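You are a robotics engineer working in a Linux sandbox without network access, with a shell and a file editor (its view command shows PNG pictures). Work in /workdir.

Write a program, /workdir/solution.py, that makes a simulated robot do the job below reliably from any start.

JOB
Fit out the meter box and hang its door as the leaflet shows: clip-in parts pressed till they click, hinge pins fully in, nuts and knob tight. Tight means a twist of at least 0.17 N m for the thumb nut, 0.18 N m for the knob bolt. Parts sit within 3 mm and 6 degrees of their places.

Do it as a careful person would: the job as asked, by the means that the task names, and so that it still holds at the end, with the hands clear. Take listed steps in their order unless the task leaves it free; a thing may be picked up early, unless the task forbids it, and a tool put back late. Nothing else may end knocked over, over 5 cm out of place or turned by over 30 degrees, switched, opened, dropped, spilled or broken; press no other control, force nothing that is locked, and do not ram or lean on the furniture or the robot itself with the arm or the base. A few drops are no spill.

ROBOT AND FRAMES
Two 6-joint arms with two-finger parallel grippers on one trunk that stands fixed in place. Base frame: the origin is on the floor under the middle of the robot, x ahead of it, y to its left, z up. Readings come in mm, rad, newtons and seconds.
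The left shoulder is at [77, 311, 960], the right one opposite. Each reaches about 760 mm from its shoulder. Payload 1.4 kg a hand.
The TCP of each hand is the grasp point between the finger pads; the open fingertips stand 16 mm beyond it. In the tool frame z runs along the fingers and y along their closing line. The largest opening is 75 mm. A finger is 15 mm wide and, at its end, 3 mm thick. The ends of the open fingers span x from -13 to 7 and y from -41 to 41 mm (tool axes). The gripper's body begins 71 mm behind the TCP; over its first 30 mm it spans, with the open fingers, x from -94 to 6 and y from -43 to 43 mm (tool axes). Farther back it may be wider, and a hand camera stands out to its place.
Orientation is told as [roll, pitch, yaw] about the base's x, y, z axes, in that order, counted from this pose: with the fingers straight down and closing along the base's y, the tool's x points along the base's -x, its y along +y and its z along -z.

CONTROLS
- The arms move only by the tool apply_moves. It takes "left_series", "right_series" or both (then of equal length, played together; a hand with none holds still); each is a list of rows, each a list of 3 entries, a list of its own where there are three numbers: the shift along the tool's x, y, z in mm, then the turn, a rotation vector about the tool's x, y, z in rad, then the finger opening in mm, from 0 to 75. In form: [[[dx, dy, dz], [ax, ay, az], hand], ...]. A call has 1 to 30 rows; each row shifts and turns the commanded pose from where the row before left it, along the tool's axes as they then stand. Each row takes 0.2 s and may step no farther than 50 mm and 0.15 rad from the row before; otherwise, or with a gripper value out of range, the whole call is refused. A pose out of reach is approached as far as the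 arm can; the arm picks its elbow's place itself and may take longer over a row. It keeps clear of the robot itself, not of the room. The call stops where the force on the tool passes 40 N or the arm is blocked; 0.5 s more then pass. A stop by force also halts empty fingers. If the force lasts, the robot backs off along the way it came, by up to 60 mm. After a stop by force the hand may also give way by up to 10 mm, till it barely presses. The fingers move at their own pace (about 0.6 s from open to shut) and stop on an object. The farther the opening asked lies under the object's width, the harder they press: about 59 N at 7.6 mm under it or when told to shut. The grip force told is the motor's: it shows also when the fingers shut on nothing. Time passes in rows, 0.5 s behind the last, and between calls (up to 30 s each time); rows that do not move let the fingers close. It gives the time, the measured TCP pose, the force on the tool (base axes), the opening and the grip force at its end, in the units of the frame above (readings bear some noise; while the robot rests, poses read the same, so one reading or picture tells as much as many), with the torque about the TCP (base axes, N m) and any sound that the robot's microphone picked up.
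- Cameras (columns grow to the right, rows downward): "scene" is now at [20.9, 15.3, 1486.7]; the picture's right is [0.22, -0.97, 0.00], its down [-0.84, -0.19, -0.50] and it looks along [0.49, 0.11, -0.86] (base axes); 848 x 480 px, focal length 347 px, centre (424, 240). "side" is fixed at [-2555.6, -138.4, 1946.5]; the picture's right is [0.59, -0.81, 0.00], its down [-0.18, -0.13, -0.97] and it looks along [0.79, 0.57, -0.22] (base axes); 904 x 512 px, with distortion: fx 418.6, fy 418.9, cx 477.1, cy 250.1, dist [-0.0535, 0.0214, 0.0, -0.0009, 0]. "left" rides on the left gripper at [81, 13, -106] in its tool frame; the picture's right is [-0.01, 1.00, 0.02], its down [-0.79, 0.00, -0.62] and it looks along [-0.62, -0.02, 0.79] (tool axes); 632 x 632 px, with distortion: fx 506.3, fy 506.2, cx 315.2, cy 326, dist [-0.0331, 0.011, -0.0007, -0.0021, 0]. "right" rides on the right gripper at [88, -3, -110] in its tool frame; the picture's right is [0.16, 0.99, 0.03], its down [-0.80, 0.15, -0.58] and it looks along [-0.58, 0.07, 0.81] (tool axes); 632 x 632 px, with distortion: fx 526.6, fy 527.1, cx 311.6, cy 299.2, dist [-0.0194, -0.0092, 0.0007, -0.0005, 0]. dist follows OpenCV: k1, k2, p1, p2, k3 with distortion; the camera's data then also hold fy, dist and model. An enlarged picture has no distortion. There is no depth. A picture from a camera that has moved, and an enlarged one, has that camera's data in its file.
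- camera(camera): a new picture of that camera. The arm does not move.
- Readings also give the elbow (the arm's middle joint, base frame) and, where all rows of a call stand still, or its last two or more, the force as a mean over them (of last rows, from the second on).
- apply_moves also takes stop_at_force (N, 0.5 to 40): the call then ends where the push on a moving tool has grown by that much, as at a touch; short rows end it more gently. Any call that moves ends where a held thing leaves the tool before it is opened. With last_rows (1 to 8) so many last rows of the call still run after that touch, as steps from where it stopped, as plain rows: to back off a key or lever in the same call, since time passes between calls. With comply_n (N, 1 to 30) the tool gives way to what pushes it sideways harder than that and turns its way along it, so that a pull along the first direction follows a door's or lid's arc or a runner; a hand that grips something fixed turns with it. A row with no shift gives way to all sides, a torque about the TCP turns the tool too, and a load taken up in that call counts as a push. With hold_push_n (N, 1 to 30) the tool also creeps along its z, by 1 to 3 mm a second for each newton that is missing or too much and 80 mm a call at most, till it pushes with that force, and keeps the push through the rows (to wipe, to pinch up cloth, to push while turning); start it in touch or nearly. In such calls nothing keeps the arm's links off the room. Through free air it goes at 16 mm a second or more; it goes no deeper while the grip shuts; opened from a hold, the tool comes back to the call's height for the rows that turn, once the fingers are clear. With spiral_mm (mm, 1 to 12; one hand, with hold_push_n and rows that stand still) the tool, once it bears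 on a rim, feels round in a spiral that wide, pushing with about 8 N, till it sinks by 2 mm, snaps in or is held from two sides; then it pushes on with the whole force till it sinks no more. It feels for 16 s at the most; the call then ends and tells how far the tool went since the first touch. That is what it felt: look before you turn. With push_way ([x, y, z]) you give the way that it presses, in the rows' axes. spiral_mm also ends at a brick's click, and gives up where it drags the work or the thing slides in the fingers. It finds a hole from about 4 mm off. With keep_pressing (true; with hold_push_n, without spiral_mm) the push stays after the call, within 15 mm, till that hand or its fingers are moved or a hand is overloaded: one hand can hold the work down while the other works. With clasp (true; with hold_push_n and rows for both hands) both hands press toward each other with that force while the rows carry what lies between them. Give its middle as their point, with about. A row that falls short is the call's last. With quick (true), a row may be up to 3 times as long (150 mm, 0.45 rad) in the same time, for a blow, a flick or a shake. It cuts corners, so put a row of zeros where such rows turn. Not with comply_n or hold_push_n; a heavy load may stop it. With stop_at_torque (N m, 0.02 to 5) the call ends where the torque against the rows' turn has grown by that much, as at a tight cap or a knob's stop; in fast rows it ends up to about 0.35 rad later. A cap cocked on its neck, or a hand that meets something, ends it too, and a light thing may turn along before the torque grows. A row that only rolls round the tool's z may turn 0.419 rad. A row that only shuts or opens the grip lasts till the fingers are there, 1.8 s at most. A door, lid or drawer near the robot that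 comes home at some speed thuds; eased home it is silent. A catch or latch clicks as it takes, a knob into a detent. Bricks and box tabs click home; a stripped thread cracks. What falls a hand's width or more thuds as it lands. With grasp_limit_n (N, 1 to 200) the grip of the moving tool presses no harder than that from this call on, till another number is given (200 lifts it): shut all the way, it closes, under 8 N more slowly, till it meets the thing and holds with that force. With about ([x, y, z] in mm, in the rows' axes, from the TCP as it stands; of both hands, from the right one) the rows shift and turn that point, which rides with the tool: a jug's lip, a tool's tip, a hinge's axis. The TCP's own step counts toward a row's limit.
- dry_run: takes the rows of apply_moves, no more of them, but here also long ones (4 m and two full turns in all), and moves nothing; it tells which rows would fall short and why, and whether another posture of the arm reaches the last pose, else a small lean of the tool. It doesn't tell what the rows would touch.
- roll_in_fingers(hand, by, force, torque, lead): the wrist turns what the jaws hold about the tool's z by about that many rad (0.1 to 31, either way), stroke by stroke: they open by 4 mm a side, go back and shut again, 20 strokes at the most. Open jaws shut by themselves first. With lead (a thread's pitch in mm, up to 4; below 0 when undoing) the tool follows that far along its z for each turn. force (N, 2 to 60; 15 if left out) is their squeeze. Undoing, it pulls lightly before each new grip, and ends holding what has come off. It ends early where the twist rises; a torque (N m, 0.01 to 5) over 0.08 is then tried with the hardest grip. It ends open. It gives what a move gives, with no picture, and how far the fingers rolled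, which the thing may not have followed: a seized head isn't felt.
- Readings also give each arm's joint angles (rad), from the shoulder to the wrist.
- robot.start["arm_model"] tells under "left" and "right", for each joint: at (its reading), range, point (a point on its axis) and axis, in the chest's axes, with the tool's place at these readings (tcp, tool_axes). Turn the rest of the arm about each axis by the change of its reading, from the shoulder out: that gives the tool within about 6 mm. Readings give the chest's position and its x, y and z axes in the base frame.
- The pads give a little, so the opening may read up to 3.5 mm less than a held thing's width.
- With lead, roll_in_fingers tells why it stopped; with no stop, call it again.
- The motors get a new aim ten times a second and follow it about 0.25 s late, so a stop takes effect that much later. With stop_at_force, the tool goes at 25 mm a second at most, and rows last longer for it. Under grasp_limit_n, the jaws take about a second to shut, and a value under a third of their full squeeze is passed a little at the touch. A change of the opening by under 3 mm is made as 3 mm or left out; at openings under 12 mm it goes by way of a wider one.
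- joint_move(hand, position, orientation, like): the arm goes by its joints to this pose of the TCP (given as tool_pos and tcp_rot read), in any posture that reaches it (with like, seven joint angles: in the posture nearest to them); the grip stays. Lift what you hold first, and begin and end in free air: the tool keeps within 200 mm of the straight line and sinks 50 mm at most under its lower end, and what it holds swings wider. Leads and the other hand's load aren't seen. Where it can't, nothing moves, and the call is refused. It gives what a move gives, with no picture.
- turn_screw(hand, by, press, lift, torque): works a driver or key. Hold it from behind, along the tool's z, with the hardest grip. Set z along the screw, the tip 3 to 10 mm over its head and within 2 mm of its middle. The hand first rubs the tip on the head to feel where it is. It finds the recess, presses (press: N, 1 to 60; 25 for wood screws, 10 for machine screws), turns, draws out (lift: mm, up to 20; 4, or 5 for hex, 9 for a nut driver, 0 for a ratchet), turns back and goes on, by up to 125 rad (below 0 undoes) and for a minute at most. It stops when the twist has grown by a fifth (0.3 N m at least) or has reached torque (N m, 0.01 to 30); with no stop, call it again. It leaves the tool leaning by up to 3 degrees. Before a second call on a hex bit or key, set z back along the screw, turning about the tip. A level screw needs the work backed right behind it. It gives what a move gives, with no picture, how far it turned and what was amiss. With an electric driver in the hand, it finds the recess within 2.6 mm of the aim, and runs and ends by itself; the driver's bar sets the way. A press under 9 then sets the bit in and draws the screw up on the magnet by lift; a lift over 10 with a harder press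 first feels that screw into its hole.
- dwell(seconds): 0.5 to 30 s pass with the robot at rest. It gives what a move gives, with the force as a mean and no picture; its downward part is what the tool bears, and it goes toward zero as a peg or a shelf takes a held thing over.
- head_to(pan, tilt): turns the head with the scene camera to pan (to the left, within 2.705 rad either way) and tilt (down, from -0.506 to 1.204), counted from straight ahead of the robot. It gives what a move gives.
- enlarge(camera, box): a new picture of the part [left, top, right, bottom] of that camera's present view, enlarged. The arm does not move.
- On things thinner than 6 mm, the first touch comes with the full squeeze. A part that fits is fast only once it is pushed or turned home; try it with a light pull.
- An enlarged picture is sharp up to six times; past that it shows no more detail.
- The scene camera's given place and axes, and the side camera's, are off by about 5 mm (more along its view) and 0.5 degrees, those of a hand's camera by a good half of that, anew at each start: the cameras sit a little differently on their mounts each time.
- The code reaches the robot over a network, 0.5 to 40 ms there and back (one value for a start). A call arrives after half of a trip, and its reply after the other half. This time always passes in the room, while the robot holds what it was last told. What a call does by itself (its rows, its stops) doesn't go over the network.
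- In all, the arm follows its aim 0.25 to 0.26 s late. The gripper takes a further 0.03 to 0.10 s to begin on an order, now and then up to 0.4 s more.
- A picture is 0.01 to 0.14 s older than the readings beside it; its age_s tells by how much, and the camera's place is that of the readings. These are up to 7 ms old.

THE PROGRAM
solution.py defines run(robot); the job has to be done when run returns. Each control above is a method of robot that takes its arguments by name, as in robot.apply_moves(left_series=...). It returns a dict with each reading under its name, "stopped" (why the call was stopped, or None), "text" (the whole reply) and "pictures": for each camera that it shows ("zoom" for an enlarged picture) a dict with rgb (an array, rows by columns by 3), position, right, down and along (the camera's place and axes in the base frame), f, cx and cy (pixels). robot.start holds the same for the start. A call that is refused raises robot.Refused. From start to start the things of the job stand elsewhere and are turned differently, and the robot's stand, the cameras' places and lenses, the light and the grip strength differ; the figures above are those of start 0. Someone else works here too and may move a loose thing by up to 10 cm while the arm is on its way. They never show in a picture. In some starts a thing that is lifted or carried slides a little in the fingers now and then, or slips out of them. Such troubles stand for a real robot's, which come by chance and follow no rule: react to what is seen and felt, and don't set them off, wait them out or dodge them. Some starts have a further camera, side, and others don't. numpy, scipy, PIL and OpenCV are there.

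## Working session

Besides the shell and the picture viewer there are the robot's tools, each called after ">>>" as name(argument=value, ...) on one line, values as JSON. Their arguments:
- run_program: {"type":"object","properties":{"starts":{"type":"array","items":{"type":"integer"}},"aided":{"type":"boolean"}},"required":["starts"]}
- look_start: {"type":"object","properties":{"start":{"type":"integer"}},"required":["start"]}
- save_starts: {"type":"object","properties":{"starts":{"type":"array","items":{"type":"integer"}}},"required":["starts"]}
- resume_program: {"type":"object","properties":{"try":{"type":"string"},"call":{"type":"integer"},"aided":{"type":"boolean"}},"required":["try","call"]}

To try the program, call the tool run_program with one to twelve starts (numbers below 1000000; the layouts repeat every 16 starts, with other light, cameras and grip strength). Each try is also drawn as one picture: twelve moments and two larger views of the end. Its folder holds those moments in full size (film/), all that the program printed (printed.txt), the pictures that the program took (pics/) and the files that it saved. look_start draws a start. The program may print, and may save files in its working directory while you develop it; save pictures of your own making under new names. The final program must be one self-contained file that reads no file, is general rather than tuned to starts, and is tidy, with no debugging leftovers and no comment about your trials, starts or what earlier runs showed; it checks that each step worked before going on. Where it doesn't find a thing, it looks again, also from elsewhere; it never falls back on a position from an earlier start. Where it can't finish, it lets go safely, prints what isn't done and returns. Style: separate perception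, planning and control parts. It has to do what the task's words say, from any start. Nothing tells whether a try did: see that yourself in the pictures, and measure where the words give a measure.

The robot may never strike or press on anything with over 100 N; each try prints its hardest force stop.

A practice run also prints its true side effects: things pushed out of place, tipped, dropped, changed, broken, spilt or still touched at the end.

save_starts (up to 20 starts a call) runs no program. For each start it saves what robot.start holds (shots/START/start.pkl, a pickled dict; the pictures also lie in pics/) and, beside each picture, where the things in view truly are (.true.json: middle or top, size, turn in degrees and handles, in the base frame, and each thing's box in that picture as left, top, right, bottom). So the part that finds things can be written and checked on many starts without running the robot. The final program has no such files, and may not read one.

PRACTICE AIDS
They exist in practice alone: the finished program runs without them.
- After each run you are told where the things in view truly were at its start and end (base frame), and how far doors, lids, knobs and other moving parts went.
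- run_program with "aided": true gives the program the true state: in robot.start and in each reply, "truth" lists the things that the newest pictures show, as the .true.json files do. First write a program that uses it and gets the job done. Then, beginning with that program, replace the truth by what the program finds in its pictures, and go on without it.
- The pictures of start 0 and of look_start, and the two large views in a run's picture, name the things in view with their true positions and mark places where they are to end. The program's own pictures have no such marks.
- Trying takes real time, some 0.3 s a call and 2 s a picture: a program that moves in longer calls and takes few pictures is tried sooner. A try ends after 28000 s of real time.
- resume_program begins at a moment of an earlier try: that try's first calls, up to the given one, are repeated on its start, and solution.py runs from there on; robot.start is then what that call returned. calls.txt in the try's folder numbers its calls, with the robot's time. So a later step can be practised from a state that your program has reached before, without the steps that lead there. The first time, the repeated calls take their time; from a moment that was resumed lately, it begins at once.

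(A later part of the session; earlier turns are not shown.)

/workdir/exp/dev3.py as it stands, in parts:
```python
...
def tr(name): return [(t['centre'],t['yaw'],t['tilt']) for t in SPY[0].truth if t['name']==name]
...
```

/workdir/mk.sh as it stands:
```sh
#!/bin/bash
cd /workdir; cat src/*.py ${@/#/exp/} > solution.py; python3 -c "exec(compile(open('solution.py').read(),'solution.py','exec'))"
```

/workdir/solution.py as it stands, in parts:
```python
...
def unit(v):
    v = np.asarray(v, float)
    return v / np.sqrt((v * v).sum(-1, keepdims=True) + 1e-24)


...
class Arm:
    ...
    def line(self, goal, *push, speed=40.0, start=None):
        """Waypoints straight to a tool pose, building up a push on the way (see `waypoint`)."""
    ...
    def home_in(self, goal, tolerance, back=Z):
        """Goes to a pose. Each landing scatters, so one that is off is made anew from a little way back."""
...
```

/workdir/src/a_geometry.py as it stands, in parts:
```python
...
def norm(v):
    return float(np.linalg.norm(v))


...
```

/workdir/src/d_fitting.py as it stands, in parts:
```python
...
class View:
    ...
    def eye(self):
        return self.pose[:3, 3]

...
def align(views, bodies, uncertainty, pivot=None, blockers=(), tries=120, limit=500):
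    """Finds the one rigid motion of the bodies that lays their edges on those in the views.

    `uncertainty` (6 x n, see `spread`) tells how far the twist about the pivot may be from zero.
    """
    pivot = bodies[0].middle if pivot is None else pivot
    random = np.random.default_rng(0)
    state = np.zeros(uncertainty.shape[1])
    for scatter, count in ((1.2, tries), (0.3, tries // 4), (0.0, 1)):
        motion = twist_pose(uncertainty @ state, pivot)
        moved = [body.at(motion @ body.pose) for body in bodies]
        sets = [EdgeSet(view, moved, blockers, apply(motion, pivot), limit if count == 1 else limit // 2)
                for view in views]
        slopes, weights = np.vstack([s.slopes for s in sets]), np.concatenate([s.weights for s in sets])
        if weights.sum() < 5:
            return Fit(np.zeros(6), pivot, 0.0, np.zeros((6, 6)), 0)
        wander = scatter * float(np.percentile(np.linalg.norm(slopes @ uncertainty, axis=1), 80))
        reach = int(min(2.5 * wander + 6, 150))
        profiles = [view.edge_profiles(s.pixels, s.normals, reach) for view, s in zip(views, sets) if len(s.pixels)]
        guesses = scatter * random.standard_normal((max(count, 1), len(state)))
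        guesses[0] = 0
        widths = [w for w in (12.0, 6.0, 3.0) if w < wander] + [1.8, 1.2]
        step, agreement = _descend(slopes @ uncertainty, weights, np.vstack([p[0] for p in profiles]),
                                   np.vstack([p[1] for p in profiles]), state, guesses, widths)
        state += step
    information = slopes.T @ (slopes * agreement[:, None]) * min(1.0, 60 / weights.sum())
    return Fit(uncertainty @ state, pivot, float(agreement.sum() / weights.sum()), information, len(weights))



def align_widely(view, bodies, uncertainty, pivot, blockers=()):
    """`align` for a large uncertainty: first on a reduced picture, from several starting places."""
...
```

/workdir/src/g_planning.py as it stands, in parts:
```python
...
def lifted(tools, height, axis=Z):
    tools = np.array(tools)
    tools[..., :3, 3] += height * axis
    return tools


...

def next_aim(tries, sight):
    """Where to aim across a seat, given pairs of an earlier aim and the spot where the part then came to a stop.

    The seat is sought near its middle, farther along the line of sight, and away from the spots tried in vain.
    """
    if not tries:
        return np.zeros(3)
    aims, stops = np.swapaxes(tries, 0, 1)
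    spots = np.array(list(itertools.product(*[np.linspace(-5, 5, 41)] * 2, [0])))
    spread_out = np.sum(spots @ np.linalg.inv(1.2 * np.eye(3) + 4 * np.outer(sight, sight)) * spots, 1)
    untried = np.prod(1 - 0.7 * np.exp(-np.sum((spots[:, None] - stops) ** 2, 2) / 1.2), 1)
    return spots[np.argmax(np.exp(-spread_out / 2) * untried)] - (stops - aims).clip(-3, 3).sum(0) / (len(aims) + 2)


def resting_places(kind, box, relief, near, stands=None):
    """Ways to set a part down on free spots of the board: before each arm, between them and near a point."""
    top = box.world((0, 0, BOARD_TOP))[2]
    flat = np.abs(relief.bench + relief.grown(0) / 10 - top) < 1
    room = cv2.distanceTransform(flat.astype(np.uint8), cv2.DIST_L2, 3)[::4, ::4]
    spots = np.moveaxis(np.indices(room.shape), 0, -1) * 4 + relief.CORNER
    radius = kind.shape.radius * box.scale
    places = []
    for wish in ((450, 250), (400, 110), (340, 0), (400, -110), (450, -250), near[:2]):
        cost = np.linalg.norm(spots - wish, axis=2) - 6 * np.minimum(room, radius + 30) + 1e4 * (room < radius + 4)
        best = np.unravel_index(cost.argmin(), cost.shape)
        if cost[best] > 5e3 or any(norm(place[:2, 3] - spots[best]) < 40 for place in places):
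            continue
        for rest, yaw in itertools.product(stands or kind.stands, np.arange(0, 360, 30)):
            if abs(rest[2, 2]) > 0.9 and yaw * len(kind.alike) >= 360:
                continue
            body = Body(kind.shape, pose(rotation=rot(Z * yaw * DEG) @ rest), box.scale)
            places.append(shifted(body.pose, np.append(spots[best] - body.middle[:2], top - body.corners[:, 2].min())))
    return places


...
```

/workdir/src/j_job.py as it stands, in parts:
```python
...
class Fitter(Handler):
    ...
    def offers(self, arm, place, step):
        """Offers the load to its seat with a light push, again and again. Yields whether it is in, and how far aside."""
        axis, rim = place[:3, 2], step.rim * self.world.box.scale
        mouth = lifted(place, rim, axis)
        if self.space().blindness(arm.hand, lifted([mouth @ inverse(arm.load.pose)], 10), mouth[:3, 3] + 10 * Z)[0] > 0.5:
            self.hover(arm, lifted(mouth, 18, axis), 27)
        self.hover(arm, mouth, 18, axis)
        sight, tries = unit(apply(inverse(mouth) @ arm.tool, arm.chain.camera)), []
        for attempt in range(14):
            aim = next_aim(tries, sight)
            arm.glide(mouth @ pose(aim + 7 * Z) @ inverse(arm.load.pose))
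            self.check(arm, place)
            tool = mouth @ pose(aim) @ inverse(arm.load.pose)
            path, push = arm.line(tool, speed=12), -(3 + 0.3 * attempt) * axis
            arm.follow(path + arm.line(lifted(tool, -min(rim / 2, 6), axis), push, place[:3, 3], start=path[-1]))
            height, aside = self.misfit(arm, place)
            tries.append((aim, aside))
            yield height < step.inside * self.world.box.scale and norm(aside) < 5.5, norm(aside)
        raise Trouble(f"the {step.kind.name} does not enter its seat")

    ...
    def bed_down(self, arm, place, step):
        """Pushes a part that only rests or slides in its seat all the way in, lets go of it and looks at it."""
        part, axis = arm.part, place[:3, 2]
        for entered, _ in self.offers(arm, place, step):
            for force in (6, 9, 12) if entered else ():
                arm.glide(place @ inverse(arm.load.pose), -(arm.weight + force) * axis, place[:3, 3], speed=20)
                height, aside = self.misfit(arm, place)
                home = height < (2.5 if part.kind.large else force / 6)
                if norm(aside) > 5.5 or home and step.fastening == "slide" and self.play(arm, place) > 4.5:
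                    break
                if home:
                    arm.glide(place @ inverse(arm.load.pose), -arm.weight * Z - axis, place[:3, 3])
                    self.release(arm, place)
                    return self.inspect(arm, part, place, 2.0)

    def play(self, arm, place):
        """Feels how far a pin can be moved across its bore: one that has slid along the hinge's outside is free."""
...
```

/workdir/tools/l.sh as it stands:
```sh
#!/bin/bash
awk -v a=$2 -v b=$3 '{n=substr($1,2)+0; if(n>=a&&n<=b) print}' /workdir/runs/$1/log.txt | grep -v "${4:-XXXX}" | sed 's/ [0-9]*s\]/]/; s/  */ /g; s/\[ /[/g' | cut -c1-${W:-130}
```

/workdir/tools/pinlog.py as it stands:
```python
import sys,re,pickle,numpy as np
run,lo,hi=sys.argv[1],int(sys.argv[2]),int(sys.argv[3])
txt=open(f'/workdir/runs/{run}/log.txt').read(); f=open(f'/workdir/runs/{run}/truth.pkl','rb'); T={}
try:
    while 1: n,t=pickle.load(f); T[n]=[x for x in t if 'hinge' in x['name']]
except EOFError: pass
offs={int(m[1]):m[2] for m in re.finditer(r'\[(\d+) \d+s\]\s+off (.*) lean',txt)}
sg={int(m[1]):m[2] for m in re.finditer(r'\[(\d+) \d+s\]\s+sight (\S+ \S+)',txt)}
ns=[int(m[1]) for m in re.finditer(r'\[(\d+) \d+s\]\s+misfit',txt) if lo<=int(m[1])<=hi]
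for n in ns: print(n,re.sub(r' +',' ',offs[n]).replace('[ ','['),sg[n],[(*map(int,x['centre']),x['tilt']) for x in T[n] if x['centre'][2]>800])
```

View /workdir/runs/048_start48/film.png

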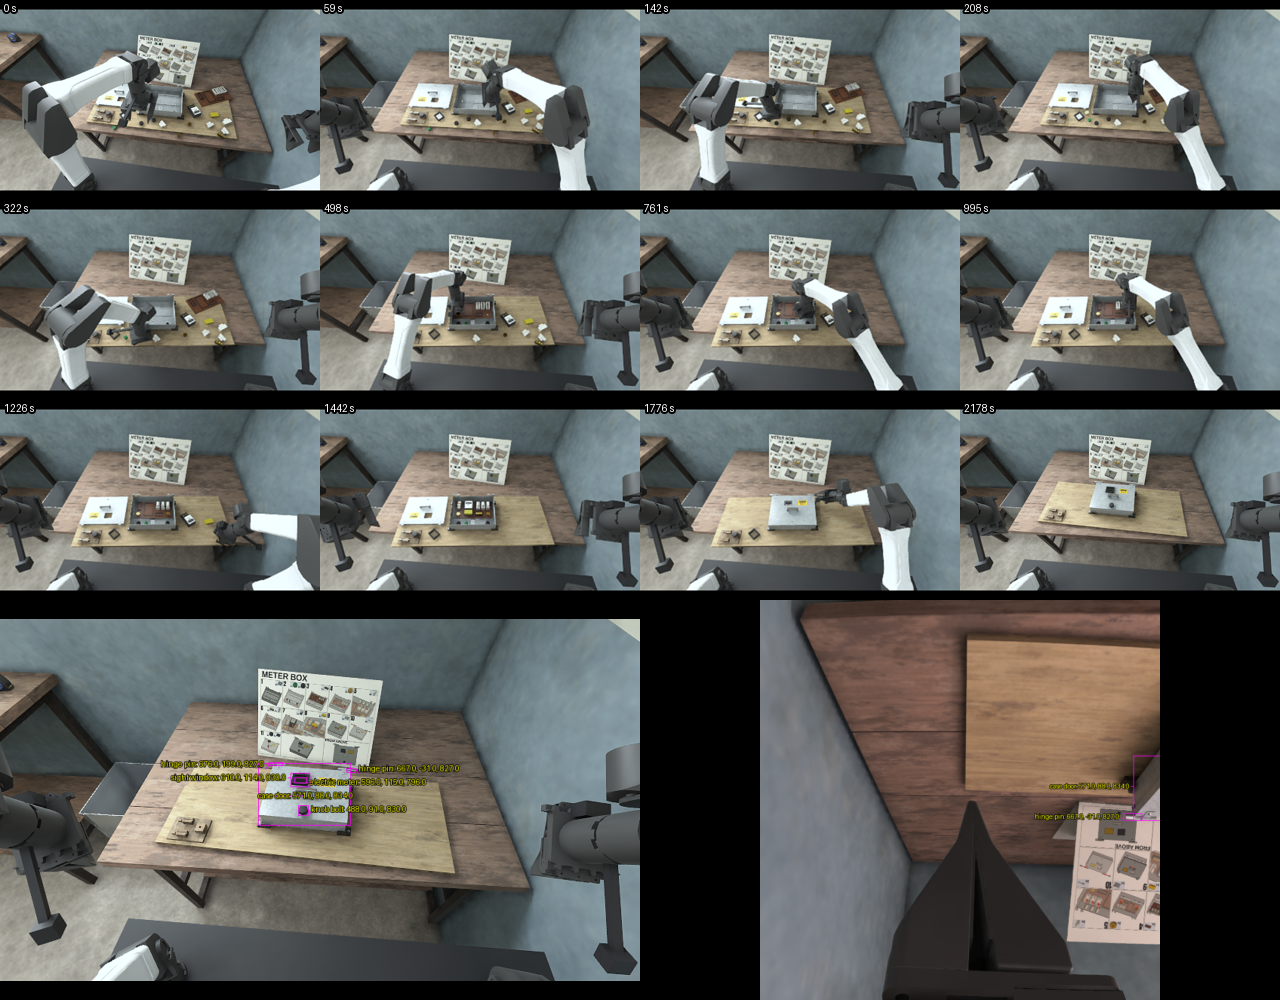

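```bash
cd /workdir/tools; export OMP_NUM_THREADS=1; python pinlog.py 048_start46 967 1075; W=110 ./l.sh 048_start46 955 972 ; python pinlog.py 048_start48 982 1095;  W=110 ./l.sh 048_start48 972 988
```

```text
975 [42.3 0.5 -0.9] [0.1 -0.5 -0.1] 0.58 n109 [(625, -195, 824, 91), (639, 89, 822, 91)]
979 [42.4 -2.1 0.2] [-0.1 -0.3 -0.2] 0.56 n120 [(622, -194, 825, 91), (639, 89, 822, 91)]
983 [42.3 -0.9 -0.6] [-0.2 -0.2 -0.4] 0.54 n116 [(623, -194, 825, 91), (639, 89, 822, 91)]
987 [42.3 -1.2 -1.2] [-0.5 -0.4 -0.2] 0.57 n116 [(623, -194, 824, 91), (639, 89, 822, 91)]
991 [42.2 0.1 -0.4] [-0.2 -0.3 -0.5] 0.58 n114 [(624, -194, 825, 91), (639, 89, 822, 91)]
995 [42.2 0.4 -1.4] [-0.1 -0.3 -0.3] 0.60 n111 [(625, -194, 824, 91), (639, 89, 822, 91)]
999 [42.3 -0.6 -1.8] [-0.5 -0.4 -0.1] 0.61 n114 [(624, -194, 823, 91), (639, 89, 822, 91)]
1003 [42.4 -0.8 -1.2] [-0.5 -0.4 -0.6] 0.61 n114 [(624, -194, 823, 91), (639, 89, 822, 91)]
1007 [42.4 -0.3 -1.5] [-0.6 -0.3 -0.4] 0.60 n114 [(624, -194, 823, 91), (639, 89, 822, 91)]
1011 [42.3 -0.6 -0.5] [-0.5 -0.3 -0.5] 0.58 n117 [(624, -194, 824, 92), (639, 90, 822, 91)]
1015 [42.3 0.1 1.4] [-0.4 -0.3 -0.5] 0.56 n119 [(625, -193, 826, 92), (639, 90, 822, 91)]
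1019 [42.4 -0.7 -2.8] [-0.6 -0.4 -0.4] 0.60 n112 [(625, -193, 821, 91), (639, 90, 822, 91)]
1023 [42.5 1.6 -0.1] [-0.2 -0. -0.7] 0.59 n111 [(627, -193, 823, 92), (639, 90, 822, 91)]
1027 [42.5 -1.8 1.7] [-0.4 -0.1 -0.1] 0.57 n123 [(624, -193, 825, 92), (639, 90, 822, 91)]
1067 [27.2 -3.6 1.6] [0.1 0.1 1.1] 0.60 n136 [(627, -178, 822, 89), (639, 90, 822, 91)]
1069 [0.1 -2.8 1.2] [0.3 0.4 0.5] 0.63 n130 [(628, -151, 822, 90), (639, 90, 822, 91)]
[955] jig 0.63 n396 [0.1 0. 0. ] [0. 0. 0.] [514.79 -26.14 761.69 -1.62 0.99]
[958] sight 0.82 n44 [-0.6 -0.6 -1.9] [-0.2 0.2 0.1]
[958] part hinge pin 0.51 n121 [0.1 1.9 -0.2] [-0.6 1.2 -0.3]
[958] part sight window 0.62 n234 [0.2 2.6 1.6] [4.6 -2.7 -0.4]
[960] home [-0.7 -0. -0.2]
[961] sight 0.82 n26 [-0. 0.1 0.6] [0. -0. -0.]
[961] part hinge pin 0.51 n116 [-0.1 -1.3 0.7] [-0.2 1.6 0.2]
[963] home [-0.3 -0.7 -0.6]
[964] sight 0.85 n27 [-0.1 0.2 0.1] [-0. 0. 0.1]
[964] part hinge pin 0.51 n120 [-0. -0.3 0.6] [-0.1 1.8 -0.1]
[967] load 0.36 n102 [-0.1 -0.1 -2.4] [0. 0.1 -0. ] w 9.6
[967] pick hinge pin right 10.8 reads 9.6 lean 30 grip 53.8 tip [-1.6 0.1 51.4] plan [0. 0. 51.6]
[971] sight 0.75 n25 [-1.2 -1. 3.4] [0. -0.5 0.3]
[971] load 0.42 n102 [-0.2 0.2 0.7] [-0.1 0. 0.3] w 9.6
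[971] off [16.3 0.4 -4. ] [-0.8 0. -0.4] lean 33
988 [21.6 -0.1 8.5] [1.5 1.2 1.6] 0.63 n175 [(587, -45, 833, 91), (564, 205, 827, 91)]
992 [40.7 -0.5 -4.2] [-0.4 -0. -0.4] 0.60 n186 [(587, -64, 820, 91), (564, 205, 827, 91)]
996 [40.6 0.4 -2.5] [-0.1 0.1 -0.5] 0.60 n184 [(588, -64, 822, 91), (564, 205, 827, 91)]
1000 [40.5 1.6 -1.1] [-0. 0. -0.3] 0.61 n184 [(589, -64, 824, 91), (564, 205, 827, 91)]
1004 [40.4 0. -0.6] [-0. 0.1 -0.3] 0.61 n185 [(588, -64, 825, 91), (564, 205, 827, 91)]
1008 [22.2 -4.8 4.7] [0.8 0.8 1.5] 0.59 n187 [(584, -46, 828, 87), (564, 206, 827, 91)]
1012 [39.8 -0.1 -0.5] [0.2 0.2 -0.1] 0.62 n186 [(589, -63, 824, 89), (563, 206, 827, 91)]
1016 [39.9 0.7 -0.9] [0.1 -0.1 -0.4] 0.62 n185 [(589, -63, 824, 88), (563, 206, 827, 91)]
1020 [39.9 -1.3 0.3] [-0.1 -0. -0.3] 0.61 n187 [(588, -63, 825, 88), (563, 206, 827, 91)]
1024 [40. -1.1 -0.5] [-0.2 0. -0. ] 0.62 n186 [(588, -63, 824, 89), (563, 206, 827, 91)]
1028 [40. 1.5 2.8] [0.3 0.1 -0.4] 0.61 n184 [(590, -63, 828, 89), (563, 206, 827, 91)]
1032 [40.1 0.9 1. ] [0. -0.1 -0.2] 0.63 n185 [(590, -63, 826, 89), (563, 206, 827, 91)]
1036 [40.1 0.5 0.6] [-0.1 0. -0.5] 0.61 n186 [(589, -63, 826, 89), (563, 206, 827, 91)]
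1040 [26.3 -5. 4.8] [0.5 0.8 1.2] 0.61 n188 [(585, -50, 828, 87), (563, 206, 827, 91)]
1082 [40.4 -0.6 -2.2] [-0.2 -0.1 -0.3] 0.60 n184 [(586, -63, 824, 90), (563, 206, 827, 91)]
1086 [27.5 -1.4 2. ] [0.3 0.5 0.8] 0.60 n187 [(586, -50, 827, 89), (563, 206, 827, 91)]
1088 [1.4 -0.5 0.8] [0.2 0.2 0.1] 0.63 n154 [(584, -23, 827, 90), (563, 207, 827, 91)]
1090 [1.5 -0.6 0.7] [-0.1 0.1 0.1] 0.62 n155 [(584, -23, 827, 90), (563, 207, 827, 91)]
[974] sight 0.91 n12 [0.7 -2.6 0.7] [-0.2 -0.1 -0. ]
[974] part hinge pin 0.35 n125 [-0.8 1.6 0.5] [0.6 -0.5 -2.9]
[978] home [-0.1 0.2 -0.1]
[979] sight 0.00 n0 [0. 0. 0.] [0. 0. 0.]
[979] part hinge pin 0.40 n125 [0.3 -0. 0.8] [0.6 -0.4 0. ]
[982] load 0.47 n103 [-0.1 -0.1 -1.7] [-0.1 0. 0. ] w 8.7
[982] pick hinge pin right 10.2 reads 8.7 lean 29 grip 59.3 tip [-0. -0.2 49.3] plan [0. 0. 49.1]
[984] sight 0.61 n136 [1.9 -1.3 -2.1] [0.2 -0.4 -0. ]
[984] load 0.50 n103 [0.9 -0. -0.8] [-0.2 -0. -0. ] w 8.7
[984] off [17.7 -1.3 2.3] [-0.4 -0.2 -0.1] lean 52
[986] sight 0.56 n172 [-0.2 -0.4 -0.3] [0.1 -0.2 -0. ]
[986] load 0.49 n103 [0.9 0. -0.6] [-0.2 -0. 0. ] w 8.7
[986] off [48.5 -2.3 -3.6] [-0.7 -0. 0.1] lean 52
[988] sight 0.63 n175 [-0.3 0. -0.1] [-0.1 -0.2 -0. ]
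[988] load 0.50 n103 [-0.4 0.1 0.7] [-0. -0. 0.1] w 8.7
[988] off [21.6 -0.1 8.5] [1.5 1.2 1.6] lean 54
[988] misfit 21.7 [5.1 -6. ]
```

```bash
cd /workdir/tools; export OMP_NUM_THREADS=1; W=170 ./l.sh 048_start43 44 112 'sight\|load' | head -40; echo; W=200 ./l.sh 048_start47 690 702 'sight\|load' | head -20; echo;  W=170 ./l.sh 048_start48 843 880 'sight' | head -24
```

```text
[48] find case door [(0.63, array([590., 457., 777.]))]
[48] find fuse board [(0.62, array([692., -84., 767.]))]
[48] find electric meter [(0.58, array([563., -41., 774.]))]
[48] find main switch [(0.73, array([579., -223., 766.]))]
[48] find terminal cover [(0.71, array([565., -142., 765.]))]
[48] find fuse carrier [(0.72, array([440., -129., 766.])), (0.63, array([587., -293., 751.])), (0.61, array([489., -77., 772.]))]
[48] find neutral link [(0.58, array([464., -203., 766.]))]
[48] find cable grommet [(0.51, array([396., 68., 752.])), (0.42, array([365., 383., 756.]))]
[48] find earth grommet [(0.73, array([429., 190., 765.]))]
[48] find thumb nut [(0.72, array([437., 256., 765.])), (0.63, array([411., -34., 752.]))]
[48] find cable grommet [(0.42, array([365., 383., 756.]))]
[48] survey missing []
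[48] CHECKPOINT bearings 107s real 27s cpu
[51] part fuse carrier 0.40 n227 [-0.2 0.5 -1.8] [0.1 2.1 18. ]
[51] part fuse carrier 0.74 n109 [-0.2 0.5 1. ] [-0.4 -2.6 0.2]
[51] TROUBLE a pose is out of reach
[51] persist:2509 secure:2547 put_on_board:2423 bring:2399 pick:2245 glide:2115 line:2098 waypoint:2093 
[51] SAVED 131s real 30s cpu
[62] jig 0.63 n1200 [-0. 0. 0.] [0. 0. -0.] [591.92 168.57 768.47 -1.46 0.95]
[68] recheck cable grommet [365. 384. 756.] 0.5 0.46 n223 [0. -0.1 0. ] [3.4 1.4 0. ]
[68] survey missing []
[71] part fuse carrier 0.20 n211 [4. 2.1 -0.5] [0.1 0.9 5.4]
[71] find fuse carrier [(0.44, array([441., -129., 764.]))]
[71] part fuse carrier 0.56 n138 [1.7 -2.4 -0.8] [0. -0.6 -0.2]
[71] NO ROOM fuse carrier
[73] part fuse carrier 0.60 n208 [0.3 -1.6 -0.6] [0.5 0.9 -1.2]
[73] part fuse carrier 0.55 n237 [-0.5 0.1 -0.1] [-0.6 2. -0.3]
[75] home [0.2 1. -0.7]
[76] part fuse carrier 0.53 n210 [0.1 0.4 0.3] [-2.5 -0.3 0.1]
[79] pick fuse carrier left 28.4 reads 27.5 lean 45 grip 50.9 tip [1.1 0.4 23.5] plan [0. -0. 22.7]
[82] off [1.8 -0.9 22.2] [4.1 2.2 -0.6] lean 47
[87] part fuse carrier 0.52 n192 [-1.1 0.4 -0.7] [0.6 0.6 -1.1]
[87] part fuse carrier 0.49 n205 [-0.8 -0.7 -0.9] [-0.3 -1.1 0.3]
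[91] jig 0.67 n1200 [0. -0. 0.] [0. 0. 0.] [591.96 168.55 768.47 -1.46 0.95]
[93] part fuse carrier 0.60 n210 [1.1 0.5 -2.4] [1. -3.5 0.2]
[93] part main switch 0.67 n141 [1.8 1.5 -0.3] [-0.2 -0.2 -0.4]
[93] NO ROOM fuse carrier
[96] part fuse carrier 0.55 n204 [0.1 0. 0.1] [-1.4 0. -0.8]
[96] part main switch 0.68 n173 [-2.2 -0. -0.7] [-0.4 0.1 0.3]
[99] home [-0.6 0.6 -0.8]

[692] off [-0.3 -3.3 16.5] [-0.9 -0.4 0.6] lean 19
[694] off [-0. -2. 10.] [-0.5 0.2 0. ] lean 20
[696] off [-0.1 0.1 5. ] [-0.5 0.2 -0.2] lean 21
[696] misfit 5.2 [0.1 -0.3]
[697] push 10 [0.2 -0.8 4.2] [4.6, -3.7, 10.5]
[698] NOTE heard: snap | stopped in row 3 (left hand): the force on the tool passed its limit at 40 N (the readings are from after the stop); the commanded pose is now the measured one
[698] TROUBLE stopped in row 3 (left hand): the force on the tool passed its limit at 40 N (the readings are from 
[698] after the stop); the commanded pose is now the measured one carry_out:2550 fit:2579 clip_in:2629 press:2620 glide:2115 follow:2112 drive:2163 
[698] SAVED 1884s real 84s cpu

[845] home [-1.1 0.5 -0.1]
[846] part case door 0.72 n335 [0.1 0.6 0.1] [-0.1 0.2 0.1]
[849] load 0.70 n344 [0. -0.8 -0.5] [0.2 -0.1 -0.2] w 11.0
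[849] pick case door left 9.4 reads 11.0 lean 7 grip 58.8 tip [1.4 -11.3 24.1] plan [1.3 -11.3 25.1]
[850] NOTE heard: thud | stopped in row 11 (left hand): the held thing left the tool; the commanded pose is now the measured one
[850] TROUBLE stopped in row 11 (left hand): the held thing left the tool; the commanded pose is now the measured 
[850] one persist:2509 carry_out:2550 fit:2579 bed_down:2651 offers:2602 hover:2275 travel:2213 fly:2134 drive:2163 
[850] SAVED 2084s real 91s cpu
[859] jig 0.62 n1200 [0.1 0. 0. ] [0. 0. 0.] [461.31 77.82 771.42 -1.49 0.94]
[871] find case door [(0.65, array([470., 375., 780.]))]
[871] survey missing []
[873] part case door 0.78 n376 [0.2 -0.4 1. ] [0. -0.1 0.1]
[875] home [-0.8 -0.3 -0.5]
[876] part case door 0.72 n338 [0.1 0.3 0.3] [-0.1 -0. 0.1]
[879] load 0.73 n355 [-0. 0.1 -0.1] [0. -0. -0.1] w 11.0
[879] pick case door left 9.4 reads 11.0 lean 7 grip 58.9 tip [-0.4 -11.3 29.1] plan [0.5 -11.3 31. ]
```

```bash
cd /workdir && cat > /tmp/e4.py <<'E'
from tools.ed import *
cut('src/g_planning.py','def next_aim(tries, sight):','def resting_places(','''def next_aim(tries, blur, capture):
    """Where to aim across a seat, given pairs of an earlier aim and the spot where the part then came to a stop.

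    The seat is sought near its middle, farther along the `blur` of the line of sight, and more than `capture` away
    from the spots tried in vain.
    """
    if not tries:
        return np.zeros(3)
    aims, stops = np.swapaxes(tries, 0, 1)
    spots = np.array(list(itertools.product(*[np.linspace(-5, 5, 41)] * 2, [0])))
    spread_out = np.sum(spots @ np.linalg.inv(1.2 * np.eye(3) + np.outer(blur, blur)) * spots, 1)
    untried = np.prod(1 - 0.75 * np.exp(-np.sum((spots[:, None] - stops) ** 2, 2) / capture ** 2), 1)
    return spots[np.argmax(np.exp(-spread_out / 2) * untried)] - (stops - aims).clip(-3, 3).sum(0) / (len(aims) + 2)


''')
E
PYTHONPATH=. python /tmp/e4.py; cd tools; cat > sim_aim.py <<'E'
import numpy as np, itertools
spots=np.array(list(itertools.product(*[np.linspace(-5,5,41)]*2)))
def aim(tr,C,cap,wt,corr):
    if not tr: return np.zeros(2)
    a,s=np.swapaxes(tr,0,1); so=np.sum(spots@np.linalg.inv(C)*spots,1)
    un=np.prod(1-wt*np.exp(-np.sum((spots[:,None]-s)**2,2)/cap**2),1)
    return spots[np.argmax(np.exp(-so/2)*un)]-corr*(s-a).clip(-3,3).sum(0)/(len(a)+2)
def trial(C,cap,wt,scat,rng,corr=1):
    hole=rng.normal(size=2)*[0.6,2.4]; tr=[]; bias=rng.normal(size=2)*scat*.5
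    for k in range(14):
        a=aim(tr,C,cap,wt,corr); s=a+bias+rng.normal(size=2)*scat
        if np.linalg.norm(s-hole)<1.5: return k
        tr.append((a,s))
    return 14
for scat in (np.array([1,1.4]),np.array([.7,.8])):
  for C,cap,wt in ((np.diag([1.2,3.4]),1.1,.7),(np.diag([1.2,3.4]),2,.75),(np.diag([1.2,6]),2,.75),(np.diag([1.2,12]),2,.75),(np.diag([1.2,12]),2.6,.75),(np.diag([.4,9]),2,.75),(np.diag([.4,9]),2.6,.75),(np.diag([1.2,25]),2.6,.75)):
    rng=np.random.default_rng(1); r=np.array([trial(C,cap,wt,scat,rng) for _ in range(700)]); print(scat,np.diag(C),cap,wt,r.mean().round(2),(r==14).mean().round(3))
E
OMP_NUM_THREADS=1 python sim_aim.py
```

```text
[1.  1.4] [1.2 3.4] 1.1 0.7 3.81 0.099
[1.  1.4] [1.2 3.4] 2 0.75 3.25 0.047
[1.  1.4] [1.2 6. ] 2 0.75 3.31 0.051
[1.  1.4] [ 1.2 12. ] 2 0.75 3.19 0.041
[1.  1.4] [ 1.2 12. ] 2.6 0.75 3.32 0.043
[1.  1.4] [0.4 9. ] 2 0.75 2.96 0.027
[1.  1.4] [0.4 9. ] 2.6 0.75 3.42 0.054
[1.  1.4] [ 1.2 25. ] 2.6 0.75 3.87 0.053
[0.7 0.8] [1.2 3.4] 1.1 0.7 3.55 0.106
[0.7 0.8] [1.2 3.4] 2 0.75 2.66 0.047
[0.7 0.8] [1.2 6. ] 2 0.75 2.25 0.019
[0.7 0.8] [ 1.2 12. ] 2 0.75 2.08 0.013
[0.7 0.8] [ 1.2 12. ] 2.6 0.75 2.44 0.02
[0.7 0.8] [0.4 9. ] 2 0.75 2.07 0.021
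[0.7 0.8] [0.4 9. ] 2.6 0.75 2.15 0.02
[0.7 0.8] [ 1.2 25. ] 2.6 0.75 2.58 0.016
```

```bash
cd /workdir && cat src/a_geometry.py
```

```text
"""Fits out the meter box and hangs its door.

Perception fits solid models of the kit to the edges in the cameras' pictures, which also calibrates the arms.
Planning picks grasps, places to regrasp and ways through the air. Control moves the soft arms, fits the parts
in the leaflet's order, checks each step and recovers from trouble.
"""

import collections
import contextlib
import copy
import functools
import itertools
import math
import re

import cv2
import numpy as np
from scipy import ndimage

# ======================================================================================
# Geometry.  Lengths are in mm, angles in rad; a pose is a 4 x 4 matrix.
# ======================================================================================

X, Y, Z = np.eye(3)
DEG = math.pi / 180


def norm(v):
    return float(np.linalg.norm(v))


def unit(v):
    v = np.asarray(v, float)
    return v / np.sqrt((v * v).sum(-1, keepdims=True) + 1e-24)


def cross(a, b):
    a, b = np.asarray(a, float), np.asarray(b, float)
    return a[..., [1, 2, 0]] * b[..., [2, 0, 1]] - a[..., [2, 0, 1]] * b[..., [1, 2, 0]]


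def wrap(angle, period=2 * math.pi):
    return (angle + period / 2) % period - period / 2


def rot(vector):
    """Rotation matrix of a rotation vector."""
    return cv2.Rodrigues(np.asarray(vector, float))[0]


def spin(axis, angles):
    """Rotation matrices about a unit axis, for one angle or a stack of them."""
    k, angles = cross(np.eye(3), axis), np.asarray(angles)[..., None, None]
    return np.eye(3) + np.sin(angles) * k + (1 - np.cos(angles)) * (k @ k)


def rotvec(matrix):
    """Rotation vector of a rotation matrix."""
    m = np.asarray(matrix, float)[:3, :3]
    v = np.array([m[2, 1] - m[1, 2], m[0, 2] - m[2, 0], m[1, 0] - m[0, 1]]) / 2
    sine, cosine = norm(v), (np.trace(m) - 1) / 2
    if cosine < -0.999:
        axis = unit((m + m.T - 2 * cosine * np.eye(3))[np.argmax(np.diag(m))])
        return axis * math.copysign(math.atan2(sine, cosine), axis @ v)
    return v if sine < 1e-9 else v * math.atan2(sine, cosine) / sine


def pose(position=(0, 0, 0), rotation=None):
    t = np.eye(4)
    t[:3, 3] = position
    if rotation is not None:
        t[:3, :3] = rotation
    return t


def inverse(t):
    return pose(-t[:3, :3].T @ t[:3, 3], t[:3, :3].T)


def apply(t, points):
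    return np.asarray(points, float) @ t[:3, :3].T + t[:3, 3]


def shifted(t, offset):
    """The pose moved by an offset given in the outer frame."""
    return pose(t[:3, 3] + offset, t[:3, :3])


def turned(t, vector, about):
    """The pose turned by a rotation vector about a point, both in the outer frame."""
    r = rot(vector)
    return pose(about + r @ (t[:3, 3] - about), r @ t[:3, :3])


def blend(a, b, share):
    turn = rotvec(a[:3, :3].T @ b[:3, :3])
    return pose(a[:3, 3] + share * (b[:3, 3] - a[:3, 3]), a[:3, :3] @ rot(share * turn))


def gap(a, b):
    """Distance and angle between two poses."""
    return norm(a[:3, 3] - b[:3, 3]), norm(rotvec(a[:3, :3].T @ b[:3, :3]))


def yaw_of(t):
    return math.atan2(t[1, 0], t[0, 0])


def swing(a, b):
    """The smallest rotation that takes direction a to direction b."""
    a, b = unit(a), unit(b)
    axis = cross(a, b)
    if norm(axis) < 1e-9 and a @ b < 0:
        return rot(math.pi * unit(cross(a, X if abs(a[0]) < 0.9 else Y)))
    return rot(unit(axis) * math.atan2(norm(axis), a @ b))


def frame(y_axis, z_axis):
    """Rotation with the given z axis and a y axis as near as can be to the given one."""
    z = unit(z_axis)
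    x = unit(cross(y_axis, z))
    return np.column_stack([x, cross(z, x), z])


# ======================================================================================
# Arm kinematics.  Joints are counted alike for both arms, as the right one reads them.
# ======================================================================================

HANDS = ("left", "right")
TOOL_DOWN = np.diag([-1.0, 1.0, -1.0])
ARM_BASE = {"left": np.array([60.0, 300.0, 960.0]), "right": np.array([60.0, -300.0, 960.0])}
SHOULDER_OUT, UPPER_ARM, FOREARM, WRIST_LINK = 20.0, 264.0, 252.24, 74.0
FOREARM_BEND, LEAST_BEND = 0.2402, 0.12
TCP_FROM_WRIST = np.array([44.0, 0.0, 166.3])
JOINT_LOW = np.array([-2.58, -1.535, 0.035, -1.535, -1.535, -2.059])
JOINT_HIGH = np.array([2.58, 2.059, 3.054, 1.535, 1.535, 2.059])
STIFFNESS = np.array([80e3, 80e3, 80e3, 10e3, 10e3, 10e3])
HAND_WEIGHT, HAND_MIDDLE = 8.8, (-39.0, 0.0, -96.0)
DECK_EDGE, DECK_BERTHS = (165.0, 845.0), (58.0, 48.0, 29.0)


def friction(joints):
    """How far each joint's command has to lead before the joint moves."""
    return np.array([0.28, 0.52 + 0.62 * abs(math.sin(joints[1])), 0.35, 0.35, 0.42, 0.34]) * DEG


def sweep(turns):
    """About how far the gripper's outermost points go with these turns of the joints."""
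    return norm(turns * [500, 450, 300, 220, 180, 200])


class Chain:
    """An arm's links on a base; `offset` is how far its joints truly stand beyond their readings."""

    def __init__(self, base, offset=np.zeros(6), camera=(88, 0, -110)):
        self.base, self.offset, self.camera = base, offset, camera

    def frames(self, q):
        """For a posture, or a stack of them: a point on each joint's axis, these axes, and the tool's pose."""
        q1, q2, q3, q4, q5, q6 = np.moveaxis(q, -1, 0)
        plane = self.base[:3, :3] @ spin(Z, q1)
        upper, fore, wrist = plane @ spin(Y, [q2, q2 + q3 - FOREARM_BEND, q2 + q3 + q4])
        hand, (out, side, up) = wrist @ spin(X, q5) @ spin(Z, q6), np.moveaxis(plane, -1, 0)
        links = 0 * up, SHOULDER_OUT * out, UPPER_ARM * upper @ Z, FOREARM * fore @ Z, WRIST_LINK * wrist @ Z, 0 * up
        points, tool = self.base[:3, 3] + np.cumsum(np.stack(links, -2), -2), np.zeros(q1.shape + (4, 4))
        tool[..., :3, :3], tool[..., :3, 3], tool[..., 3, 3] = hand, points[..., -1, :] + hand @ TCP_FROM_WRIST, 1
        return points, np.stack([up, side, side, side, wrist @ X, hand @ Z], -2), tool

    def deck_room(self, q):
        """How much nearer to its deck the robot, which goes by the readings, lets the wrist's motors and the camera come."""
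        points, _, tool = self.frames(q - self.offset)
        points[..., 5, :] = tool[..., :3, :3] @ self.camera + tool[..., :3, 3]
        beyond = points[..., 3:, ::2] - DECK_EDGE
        return (np.linalg.norm(np.maximum(beyond, 0), axis=-1) + np.minimum(beyond.max(-1), 0) - DECK_BERTHS).min(-1)

    def forward(self, q):
        return self.frames(q)[2]

    def torques(self, q, force, at):
        """The joints' torques that exert a force at a point, which is given in the tool's frame."""
        points, axes, tool = self.frames(q)
        return cross(axes, apply(tool, at) - points) @ force

    def solve(self, tools):
        """Joints for a stack of tool poses, and their margin to the joints' limits (rad), to full stretch or the deck (dm)."""
        tools = inverse(self.base) @ np.asarray(tools)
        r = tools[..., :3, :3]
        wrist = tools[..., :3, 3] - r @ TCP_FROM_WRIST
        q1 = np.arctan2(wrist[..., 1], wrist[..., 0])
        c, s = np.cos(q1)[..., None], np.sin(q1)[..., None]
        out, side = c * r[..., 0, :] + s * r[..., 1, :], c * r[..., 1, :] - s * r[..., 0, :]
        pitch = wrap(np.arctan2(out[..., 2], r[..., 2, 2]) - 2.0) + 2.0
        q5 = -np.arcsin(np.clip(side[..., 2], -1, 1))
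        q6 = np.arctan2(side[..., 0], side[..., 1])
        far = np.hypot(wrist[..., 0], wrist[..., 1]) - SHOULDER_OUT - WRIST_LINK * np.sin(pitch)
        high = wrist[..., 2] - WRIST_LINK * np.cos(pitch)
        cosine = (far ** 2 + high ** 2 - UPPER_ARM ** 2 - FOREARM ** 2) / (2 * UPPER_ARM * FOREARM)
        bend = np.arccos(np.clip(cosine, -1, 1))
        q2 = np.arctan2(far, high) - np.arctan2(FOREARM * np.sin(bend), UPPER_ARM + FOREARM * np.cos(bend))
        q3 = bend + FOREARM_BEND
        q = np.stack([q1, q2, q3, pitch - q2 - q3, q5, q6], -1)
        slack = (UPPER_ARM + FOREARM) * math.cos((LEAST_BEND + max(self.offset[2], 0)) / 2) - np.hypot(far, high)
        low, high = JOINT_LOW + np.maximum(self.offset, 0), JOINT_HIGH + np.minimum(self.offset, 0)
        margin = np.array(np.minimum(np.minimum(q - low, high - q).min(-1), slack / 100))
        near = (margin > 0) & (wrist[..., 0] < 300)
        if near.any():
            margin[near] = np.minimum(margin[near], self.deck_room(q[near]) / 100)
        return q, margin

    def outward(self, point):
        return unit((point - self.base[:3, 3]) * [1, 1, 0])

    def reach_for(self, tool):
        """Joints for a tool pose, leaning the tool outward about its TCP if it is out of reach."""
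        side, leans = cross(self.outward(tool[:3, 3]), Z), np.arange(0, 0.7, 0.02)
        joints, margins = self.solve([turned(tool, lean * side, tool[:3, 3]) for lean in leans])
        return np.clip(joints[np.argmax(np.minimum(margins, 0.1) - 0.05 * leans)], JOINT_LOW + 0.05, JOINT_HIGH - 0.05)


AS_READ = {hand: Chain(pose(ARM_BASE[hand])) for hand in HANDS}


def pose_from_reading(position, angles):
    roll, pitch, yaw = angles
    return pose(position, rot(yaw * Z) @ rot(pitch * Y) @ rot(roll * X) @ TOOL_DOWN)


def angles_of(tool):
    r = tool[:3, :3] @ TOOL_DOWN
    return [math.atan2(r[2, 1], r[2, 2]), -math.asin(np.clip(r[2, 0], -1, 1)), math.atan2(r[1, 0], r[0, 0])]
```

```bash
cd /workdir && cat > /tmp/e5.py <<'E'
from tools.ed import *
sub('src/g_planning.py','1.2 * np.eye(3) + np.outer(blur, blur)','np.eye(3) + np.outer(blur, blur)')
sub('src/j_job.py','''        for attempt in range(14):
            aim = next_aim(tries, sight)
''','''        blur, capture = (3 * unit(sight * [1, 1, 0]), 2.0) if step.fastening == "slide" else (2 * sight, 1.2)
        for attempt in range(14):
            aim = next_aim(tries, blur, capture)
''')
sub('src/j_job.py','''            path, push = arm.line(tool, speed=12)''','''            if step.fastening == "slide":
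                arm.home_in(lifted(tool, 1.0, axis), 1.6, 0.6 * axis)
            path, push = arm.line(tool, speed=12)''')
sub('src/j_job.py','self.play(arm, place) > 4.5','self.play(arm, place) > 5')
sub('src/d_fitting.py','len(weights))\n\n\n\n','len(weights))\n\n\n')
E
PYTHONPATH=. python /tmp/e5.py; cat src/b_solids.py; ./mk.sh; awk 'length>120' solution.py | wc -l; awk 'length>130' solution.py | wc -l; python -m pyflakes solution.py 2>&1 | head; python -m pycodestyle --max-line-length=135 solution.py 2>&1 | head
```

```text
# ======================================================================================
# Solid models: things are unions of convex pieces, with flat marks drawn on them.
# ======================================================================================

class Piece:
    """A convex solid between two polygons of equal corner count, counter-clockwise from above."""

    def __init__(self, foot, top, colour, smooth=False, bevel=0.0, weight=1.0):
        self.corners = np.vstack([foot, top]).astype(float)
        self.colour, self.smooth, self.bevel, self.weight = colour, smooth, bevel, weight
        n = self.sides = len(foot)
        self.faces = [[i, (i + 1) % n, n + (i + 1) % n, n + i] for i in range(n)]
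        self.faces += [list(range(n - 1, -1, -1)), list(range(n, 2 * n))]
        areas = [cross(self.corners[f], np.roll(self.corners[f], -1, 0)).sum(0) for f in self.faces]
        centres = np.array([self.corners[f].mean(0) for f in self.faces])
        normals = unit(areas)
        normals *= np.sign(np.sum(normals * (centres - self.corners.mean(0)), 1))[:, None]
        self.planes = np.column_stack([normals, -np.sum(normals * centres, 1)])

    def edges(self):
        """Each edge as its two corners, its two faces and whether it shows only in outline."""
        n = self.sides
        for i in range(n):
            j = (i + 1) % n
            yield i, j, i, n, False
            yield n + i, n + j, i, n + 1, False
            yield j, n + j, i, j, self.smooth

    def moved(self, t):
        corners = apply(t, self.corners)
        return Piece(corners[:self.sides], corners[self.sides:], self.colour, self.smooth, self.bevel, self.weight)


class Mark:
    """A label or a hole's mouth: a flat polygon, seen from the side on which it runs counter-clockwise."""

    def __init__(self, corners, colour, weight=1.0):
        self.corners, self.colour, self.weight = np.asarray(corners, float), colour, weight
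        self.normal = unit(cross(self.corners, np.roll(self.corners, -1, 0)).sum(0))

    def moved(self, t):
        return Mark(apply(t, self.corners), self.colour, self.weight)


def span(extent):
    return (-extent / 2, extent / 2) if np.isscalar(extent) else tuple(sorted(extent))


def rectangle(x, y, z):
    (x0, x1), (y0, y1) = span(x), span(y)
    return np.array([[x0, y0, z], [x1, y0, z], [x1, y1, z], [x0, y1, z]], float)


def circle(radius, z, at=(0, 0), sides=20):
    angle = (np.arange(sides) + 0.5) * 2 * math.pi / sides
    return np.column_stack([at[0] + radius * np.cos(angle), at[1] + radius * np.sin(angle), np.full(sides, z)])


def block(x, y, z, colour, **looks):
    """A cuboid; x and y are either a range or a width about zero."""
    return Piece(rectangle(x, y, z[0]), rectangle(x, y, z[1]), colour, **looks)


def drum(radius, z, colour, at=(0, 0), sides=20, smooth=True, **looks):
    """An upright cylinder or prism; with two radii, a cone's stump."""
    lower, upper = (radius, radius) if np.isscalar(radius) else radius
    return Piece(circle(lower, z[0], at, sides), circle(upper, z[1], at, sides), colour, smooth, **looks)


def fence(at, size, wall, z, colour, **looks):
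    """Four walls round an opening of the given size."""
    (x0, x1), (y0, y1) = np.add(span(size[0]), at[0]), np.add(span(size[1]), at[1])
    return [block((x0 - wall, x1 + wall), (y0 - wall, y0), z, colour, **looks),
            block((x0 - wall, x1 + wall), (y1, y1 + wall), z, colour, **looks),
            block((x0 - wall, x0), (y0, y1), z, colour, **looks),
            block((x1, x1 + wall), (y0, y1), z, colour, **looks)]


class Shape:
    """Pieces and marks, with points sampled along those of their edges that can be seen."""

    def __init__(self, items, spacing=2.0):
        self.pieces = [item for item in items if isinstance(item, Piece)]
        self.marks = [item for item in items if isinstance(item, Mark)]
        self.planes = np.vstack([p.planes for p in self.pieces])
        self.first_plane = np.cumsum([0] + [len(p.planes) for p in self.pieces])[:-1]
        self.corners = np.vstack([item.corners for item in self.pieces + self.marks])
        self.low, self.high = self.corners.min(0), self.corners.max(0)
        self.middle = (self.low + self.high) / 2
        self.centroid = np.average([p.corners.mean(0) for p in self.pieces], 0,
                                   [np.ptp(p.corners, axis=0).prod() for p in self.pieces])
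        self.radius = float(np.linalg.norm(self.corners - self.middle, axis=1).max())
        if spacing:
            self._sample_edges(spacing)

    def distances(self, points):
        """Signed distance (a lower bound) from each point to each piece."""
        heights = points @ self.planes[:, :3].T + self.planes[:, 3]
        return np.maximum.reduceat(heights, self.first_plane, axis=-1)

    def blocks(self, points, eye):
        """Which of the points the shape hides from the eye."""
        hidden = np.zeros(len(points), bool)
        offset = self.middle - points
        ahead = np.maximum(np.sum(offset * unit(eye - points), 1), 0)
        near = np.flatnonzero(np.sum(offset ** 2, 1) - ahead ** 2 < self.radius ** 2 + 1)
        if len(near):
            start = (self.planes[:, :3] @ points[near].T + (self.planes[:, 3:] + 0.02)).astype(np.float32)
            climb = (self.planes[:, :3] @ eye + self.planes[:, 3]).astype(np.float32)[:, None] - start
            meet = -start / np.where(np.abs(climb) < 1e-6, np.float32(1e-6), climb)
            enter, leave = meet * (climb < 0), np.where(climb < 0, np.float32(1), meet)
            for piece, first in zip(self.pieces, self.first_plane):
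                own = slice(first, first + len(piece.planes))
                hidden[near] |= np.maximum(enter[own].max(0), 0) < np.minimum(leave[own].min(0), 1)
        return hidden

    def _sample_edges(self, spacing):
        rows, first = [], 0
        for item in self.pieces + self.marks:
            n = len(item.corners)
            if isinstance(item, Mark):
                edges = [(i, (i + 1) % n, item.normal, item.normal, False, 0.0) for i in range(n)]
            else:
                edges = [(a, b, item.planes[f, :3], item.planes[g, :3], smooth, item.bevel)
                         for a, b, f, g, smooth in item.edges()]
            for a, b, normal_a, normal_b, smooth, bevel in edges:
                length = norm(item.corners[a] - item.corners[b])
                count = max(1, round(length / spacing))
                weight = item.weight * min(1.0, 2 * length / spacing)
                rows += [(first + a, first + b, (k + 0.5) / count, *normal_a, *normal_b, smooth, bevel, weight)
                         for k in range(count) if weight and bevel < length * min(k + 0.5, count - k - 0.5) / count]
            first += n
        rows = np.array(rows, float)
        ends, share = rows[:, :2].astype(int), rows[:, 2:3]
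        points = self.corners[ends[:, 0]] * (1 - share) + self.corners[ends[:, 1]] * share
        keep, creases = self._real_edges(points, rows[:, 3:6], rows[:, 6:9])
        self.ends, self.share, self.points = ends[keep], share[keep], points[keep]
        self.tangents = unit(self.corners[self.ends[:, 1]] - self.corners[self.ends[:, 0]])
        self.normal_a, self.normal_b = rows[keep, 3:6], rows[keep, 6:9]
        self.smooth, self.bevel, self.weight = rows[keep, 9] > 0, rows[keep, 10], rows[keep, 11]
        self.crease = creases[keep]

    def _real_edges(self, points, normal_a, normal_b):
        """Drops edges that are buried, or that only join flush faces of one colour; flags inside corners."""
        cosine = np.sum(normal_a * normal_b, 1, keepdims=True)
        along_a, along_b = unit(cosine * normal_a - normal_b), unit(cosine * normal_b - normal_a)
        colours = np.array([p.colour for p in self.pieces] + [""])

        def colour_at(offset):
            distances = self.distances(points + offset)
            return colours[np.where(distances.min(1) < 0, distances.argmin(1), -1)]

        own = colour_at(-0.03 * (normal_a + normal_b))
        on_a, on_b = colour_at(0.1 * along_a + 0.01 * normal_a), colour_at(0.1 * along_b + 0.01 * normal_b)
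        covered = (on_a != "")[:, None]
        beyond, outward = np.where(covered, -along_b, -along_a), np.where(covered, normal_b, normal_a)
        under, over = colour_at(0.1 * beyond - 0.01 * outward), colour_at(0.1 * beyond + 0.01 * outward)
        joint = (on_a != "") != (on_b != "")
        mark = cosine[:, 0] > 0.9999
        keep = mark | ~((on_a != "") & (on_b != "") | joint & (under == own) & (over == ""))
        return keep, joint & (over != "") & ~mark


class Body:
    """A shape at a pose and scale."""

    def __init__(self, shape, place, scale=1.0):
        self.shape, self.pose, self.scale = shape, place, scale

    def at(self, place):
        return Body(self.shape, place, self.scale)

    def world(self, points):
        return apply(self.pose, np.asarray(points, float) * self.scale)

    def place(self, local):
        """The pose in the room of a pose given in the shape's own measures."""
        return pose(self.world(local[:3, 3]), self.pose[:3, :3] @ local[:3, :3])

    def local(self, points):
        return (np.asarray(points, float) - self.pose[:3, 3]) @ self.pose[:3, :3] / self.scale

    @property
    def middle(self):
        return self.world(self.shape.middle)

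    @property
    def radius(self):
        return self.shape.radius * self.scale

    @property
    def corners(self):
        return self.world(self.shape.corners)

    def distance(self, points):
        return self.shape.distances(self.local(points)).min(-1) * self.scale

    def hides(self, points, eye):
        return self.shape.blocks(self.local(points), self.local(eye))

    def visible_edges(self, eye, limit=math.inf):
        """Indices, positions and weights of the edge samples that show from the eye."""
        s = self.shape
        eye = self.local(eye)
        rays = unit(eye - s.points)
        face_a, face_b = np.sum(rays * s.normal_a, 1), np.sum(rays * s.normal_b, 1)
        outline = ((face_a > 0) != (face_b > 0)) & ~s.crease
        index = np.flatnonzero(np.where(s.smooth, outline, np.maximum(face_a, face_b) > 0.03))
        index = index[thin_out(len(index), limit)]
        index = index[~s.blocks(s.points[index], eye)]
        both = s.normal_a[index] + s.normal_b[index]
        across = unit(cross(rays[index], s.tangents[index]))
        across *= np.sign(np.sum(across * both, 1))[:, None]
        bulge = np.where(outline[index, None], across, unit(both)) - both
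        points = s.points[index] + (s.bevel * ~s.crease)[index, None] * bulge
        soft = (s.bevel[index] > 0) & ~outline[index]
        return index, self.world(points), s.weight[index] * np.where(soft | s.crease[index], 0.4, 1.0)



def paint(canvas, points, value):
    """Fills the convex outline of some points, given in pixels."""
    outline = cv2.convexHull(np.rint(np.clip(points, -1e4, 1e4) * 8).astype(np.int32))
    cv2.fillConvexPoly(canvas, outline, value, cv2.LINE_4, 3)


def layers(bodies, marks=False):
    """The bodies' pieces with their corners in the room, the lowest first."""
    items = [(item, body.world(item.corners)) for body in bodies
             for item in body.shape.pieces + (body.shape.marks if marks else [])]
    return sorted(items, key=lambda pair: round(pair[1][:, 2].max() + 0.5 * isinstance(pair[0], Mark), 2))


class Relief:
    """The height of whatever is uppermost, on a millimetre grid over the bench; `void` is the gap in front of it."""

    CORNER, SIZE = np.array([100, -800]), (900, 1700)

    def __init__(self, bench, void, bodies):
        self.bench = bench
        heights = np.zeros(self.SIZE, np.int16)
        paint(heights, (void[:, :2] - self.CORNER)[:, ::-1], -1000)
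        for _, corners in layers(bodies):
            paint(heights, (corners[:, :2] - self.CORNER)[:, ::-1], round(10 * (corners[:, 2].max() - bench)))
        self._grown = {0: heights}

    def grown(self, margin):
        """The heights with everything widened (or narrowed) by a whole number of millimetres."""
        if margin not in self._grown:
            nearest = max(m for m in self._grown if 0 <= m <= max(margin, 0))
            change, steps = cv2.dilate if margin > 0 else cv2.erode, abs(margin - nearest)
            square = round(0.41 * abs(margin)) - round(0.41 * nearest)
            cross = cv2.getStructuringElement(cv2.MORPH_CROSS, (3, 3))
            self._grown[margin] = change(change(self._grown[nearest], None, iterations=square), cross,
                                         iterations=steps - square)
        return self._grown[margin]

    def cells(self, points):
        row = np.clip(points[..., 0] + (0.5 - self.CORNER[0]), 0, self.SIZE[0] - 1).astype(np.int32)
        column = np.clip(points[..., 1] + (0.5 - self.CORNER[1]), 0, self.SIZE[1] - 1).astype(np.int32)
        return row * self.SIZE[1] + column

    def height(self, points, margin=0):
        return self.bench + self.grown(margin).ravel()[self.cells(np.asarray(points))] / 10
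26
0
python3.13: No module named pyflakes
python3.13: No module named pycodestyle
```

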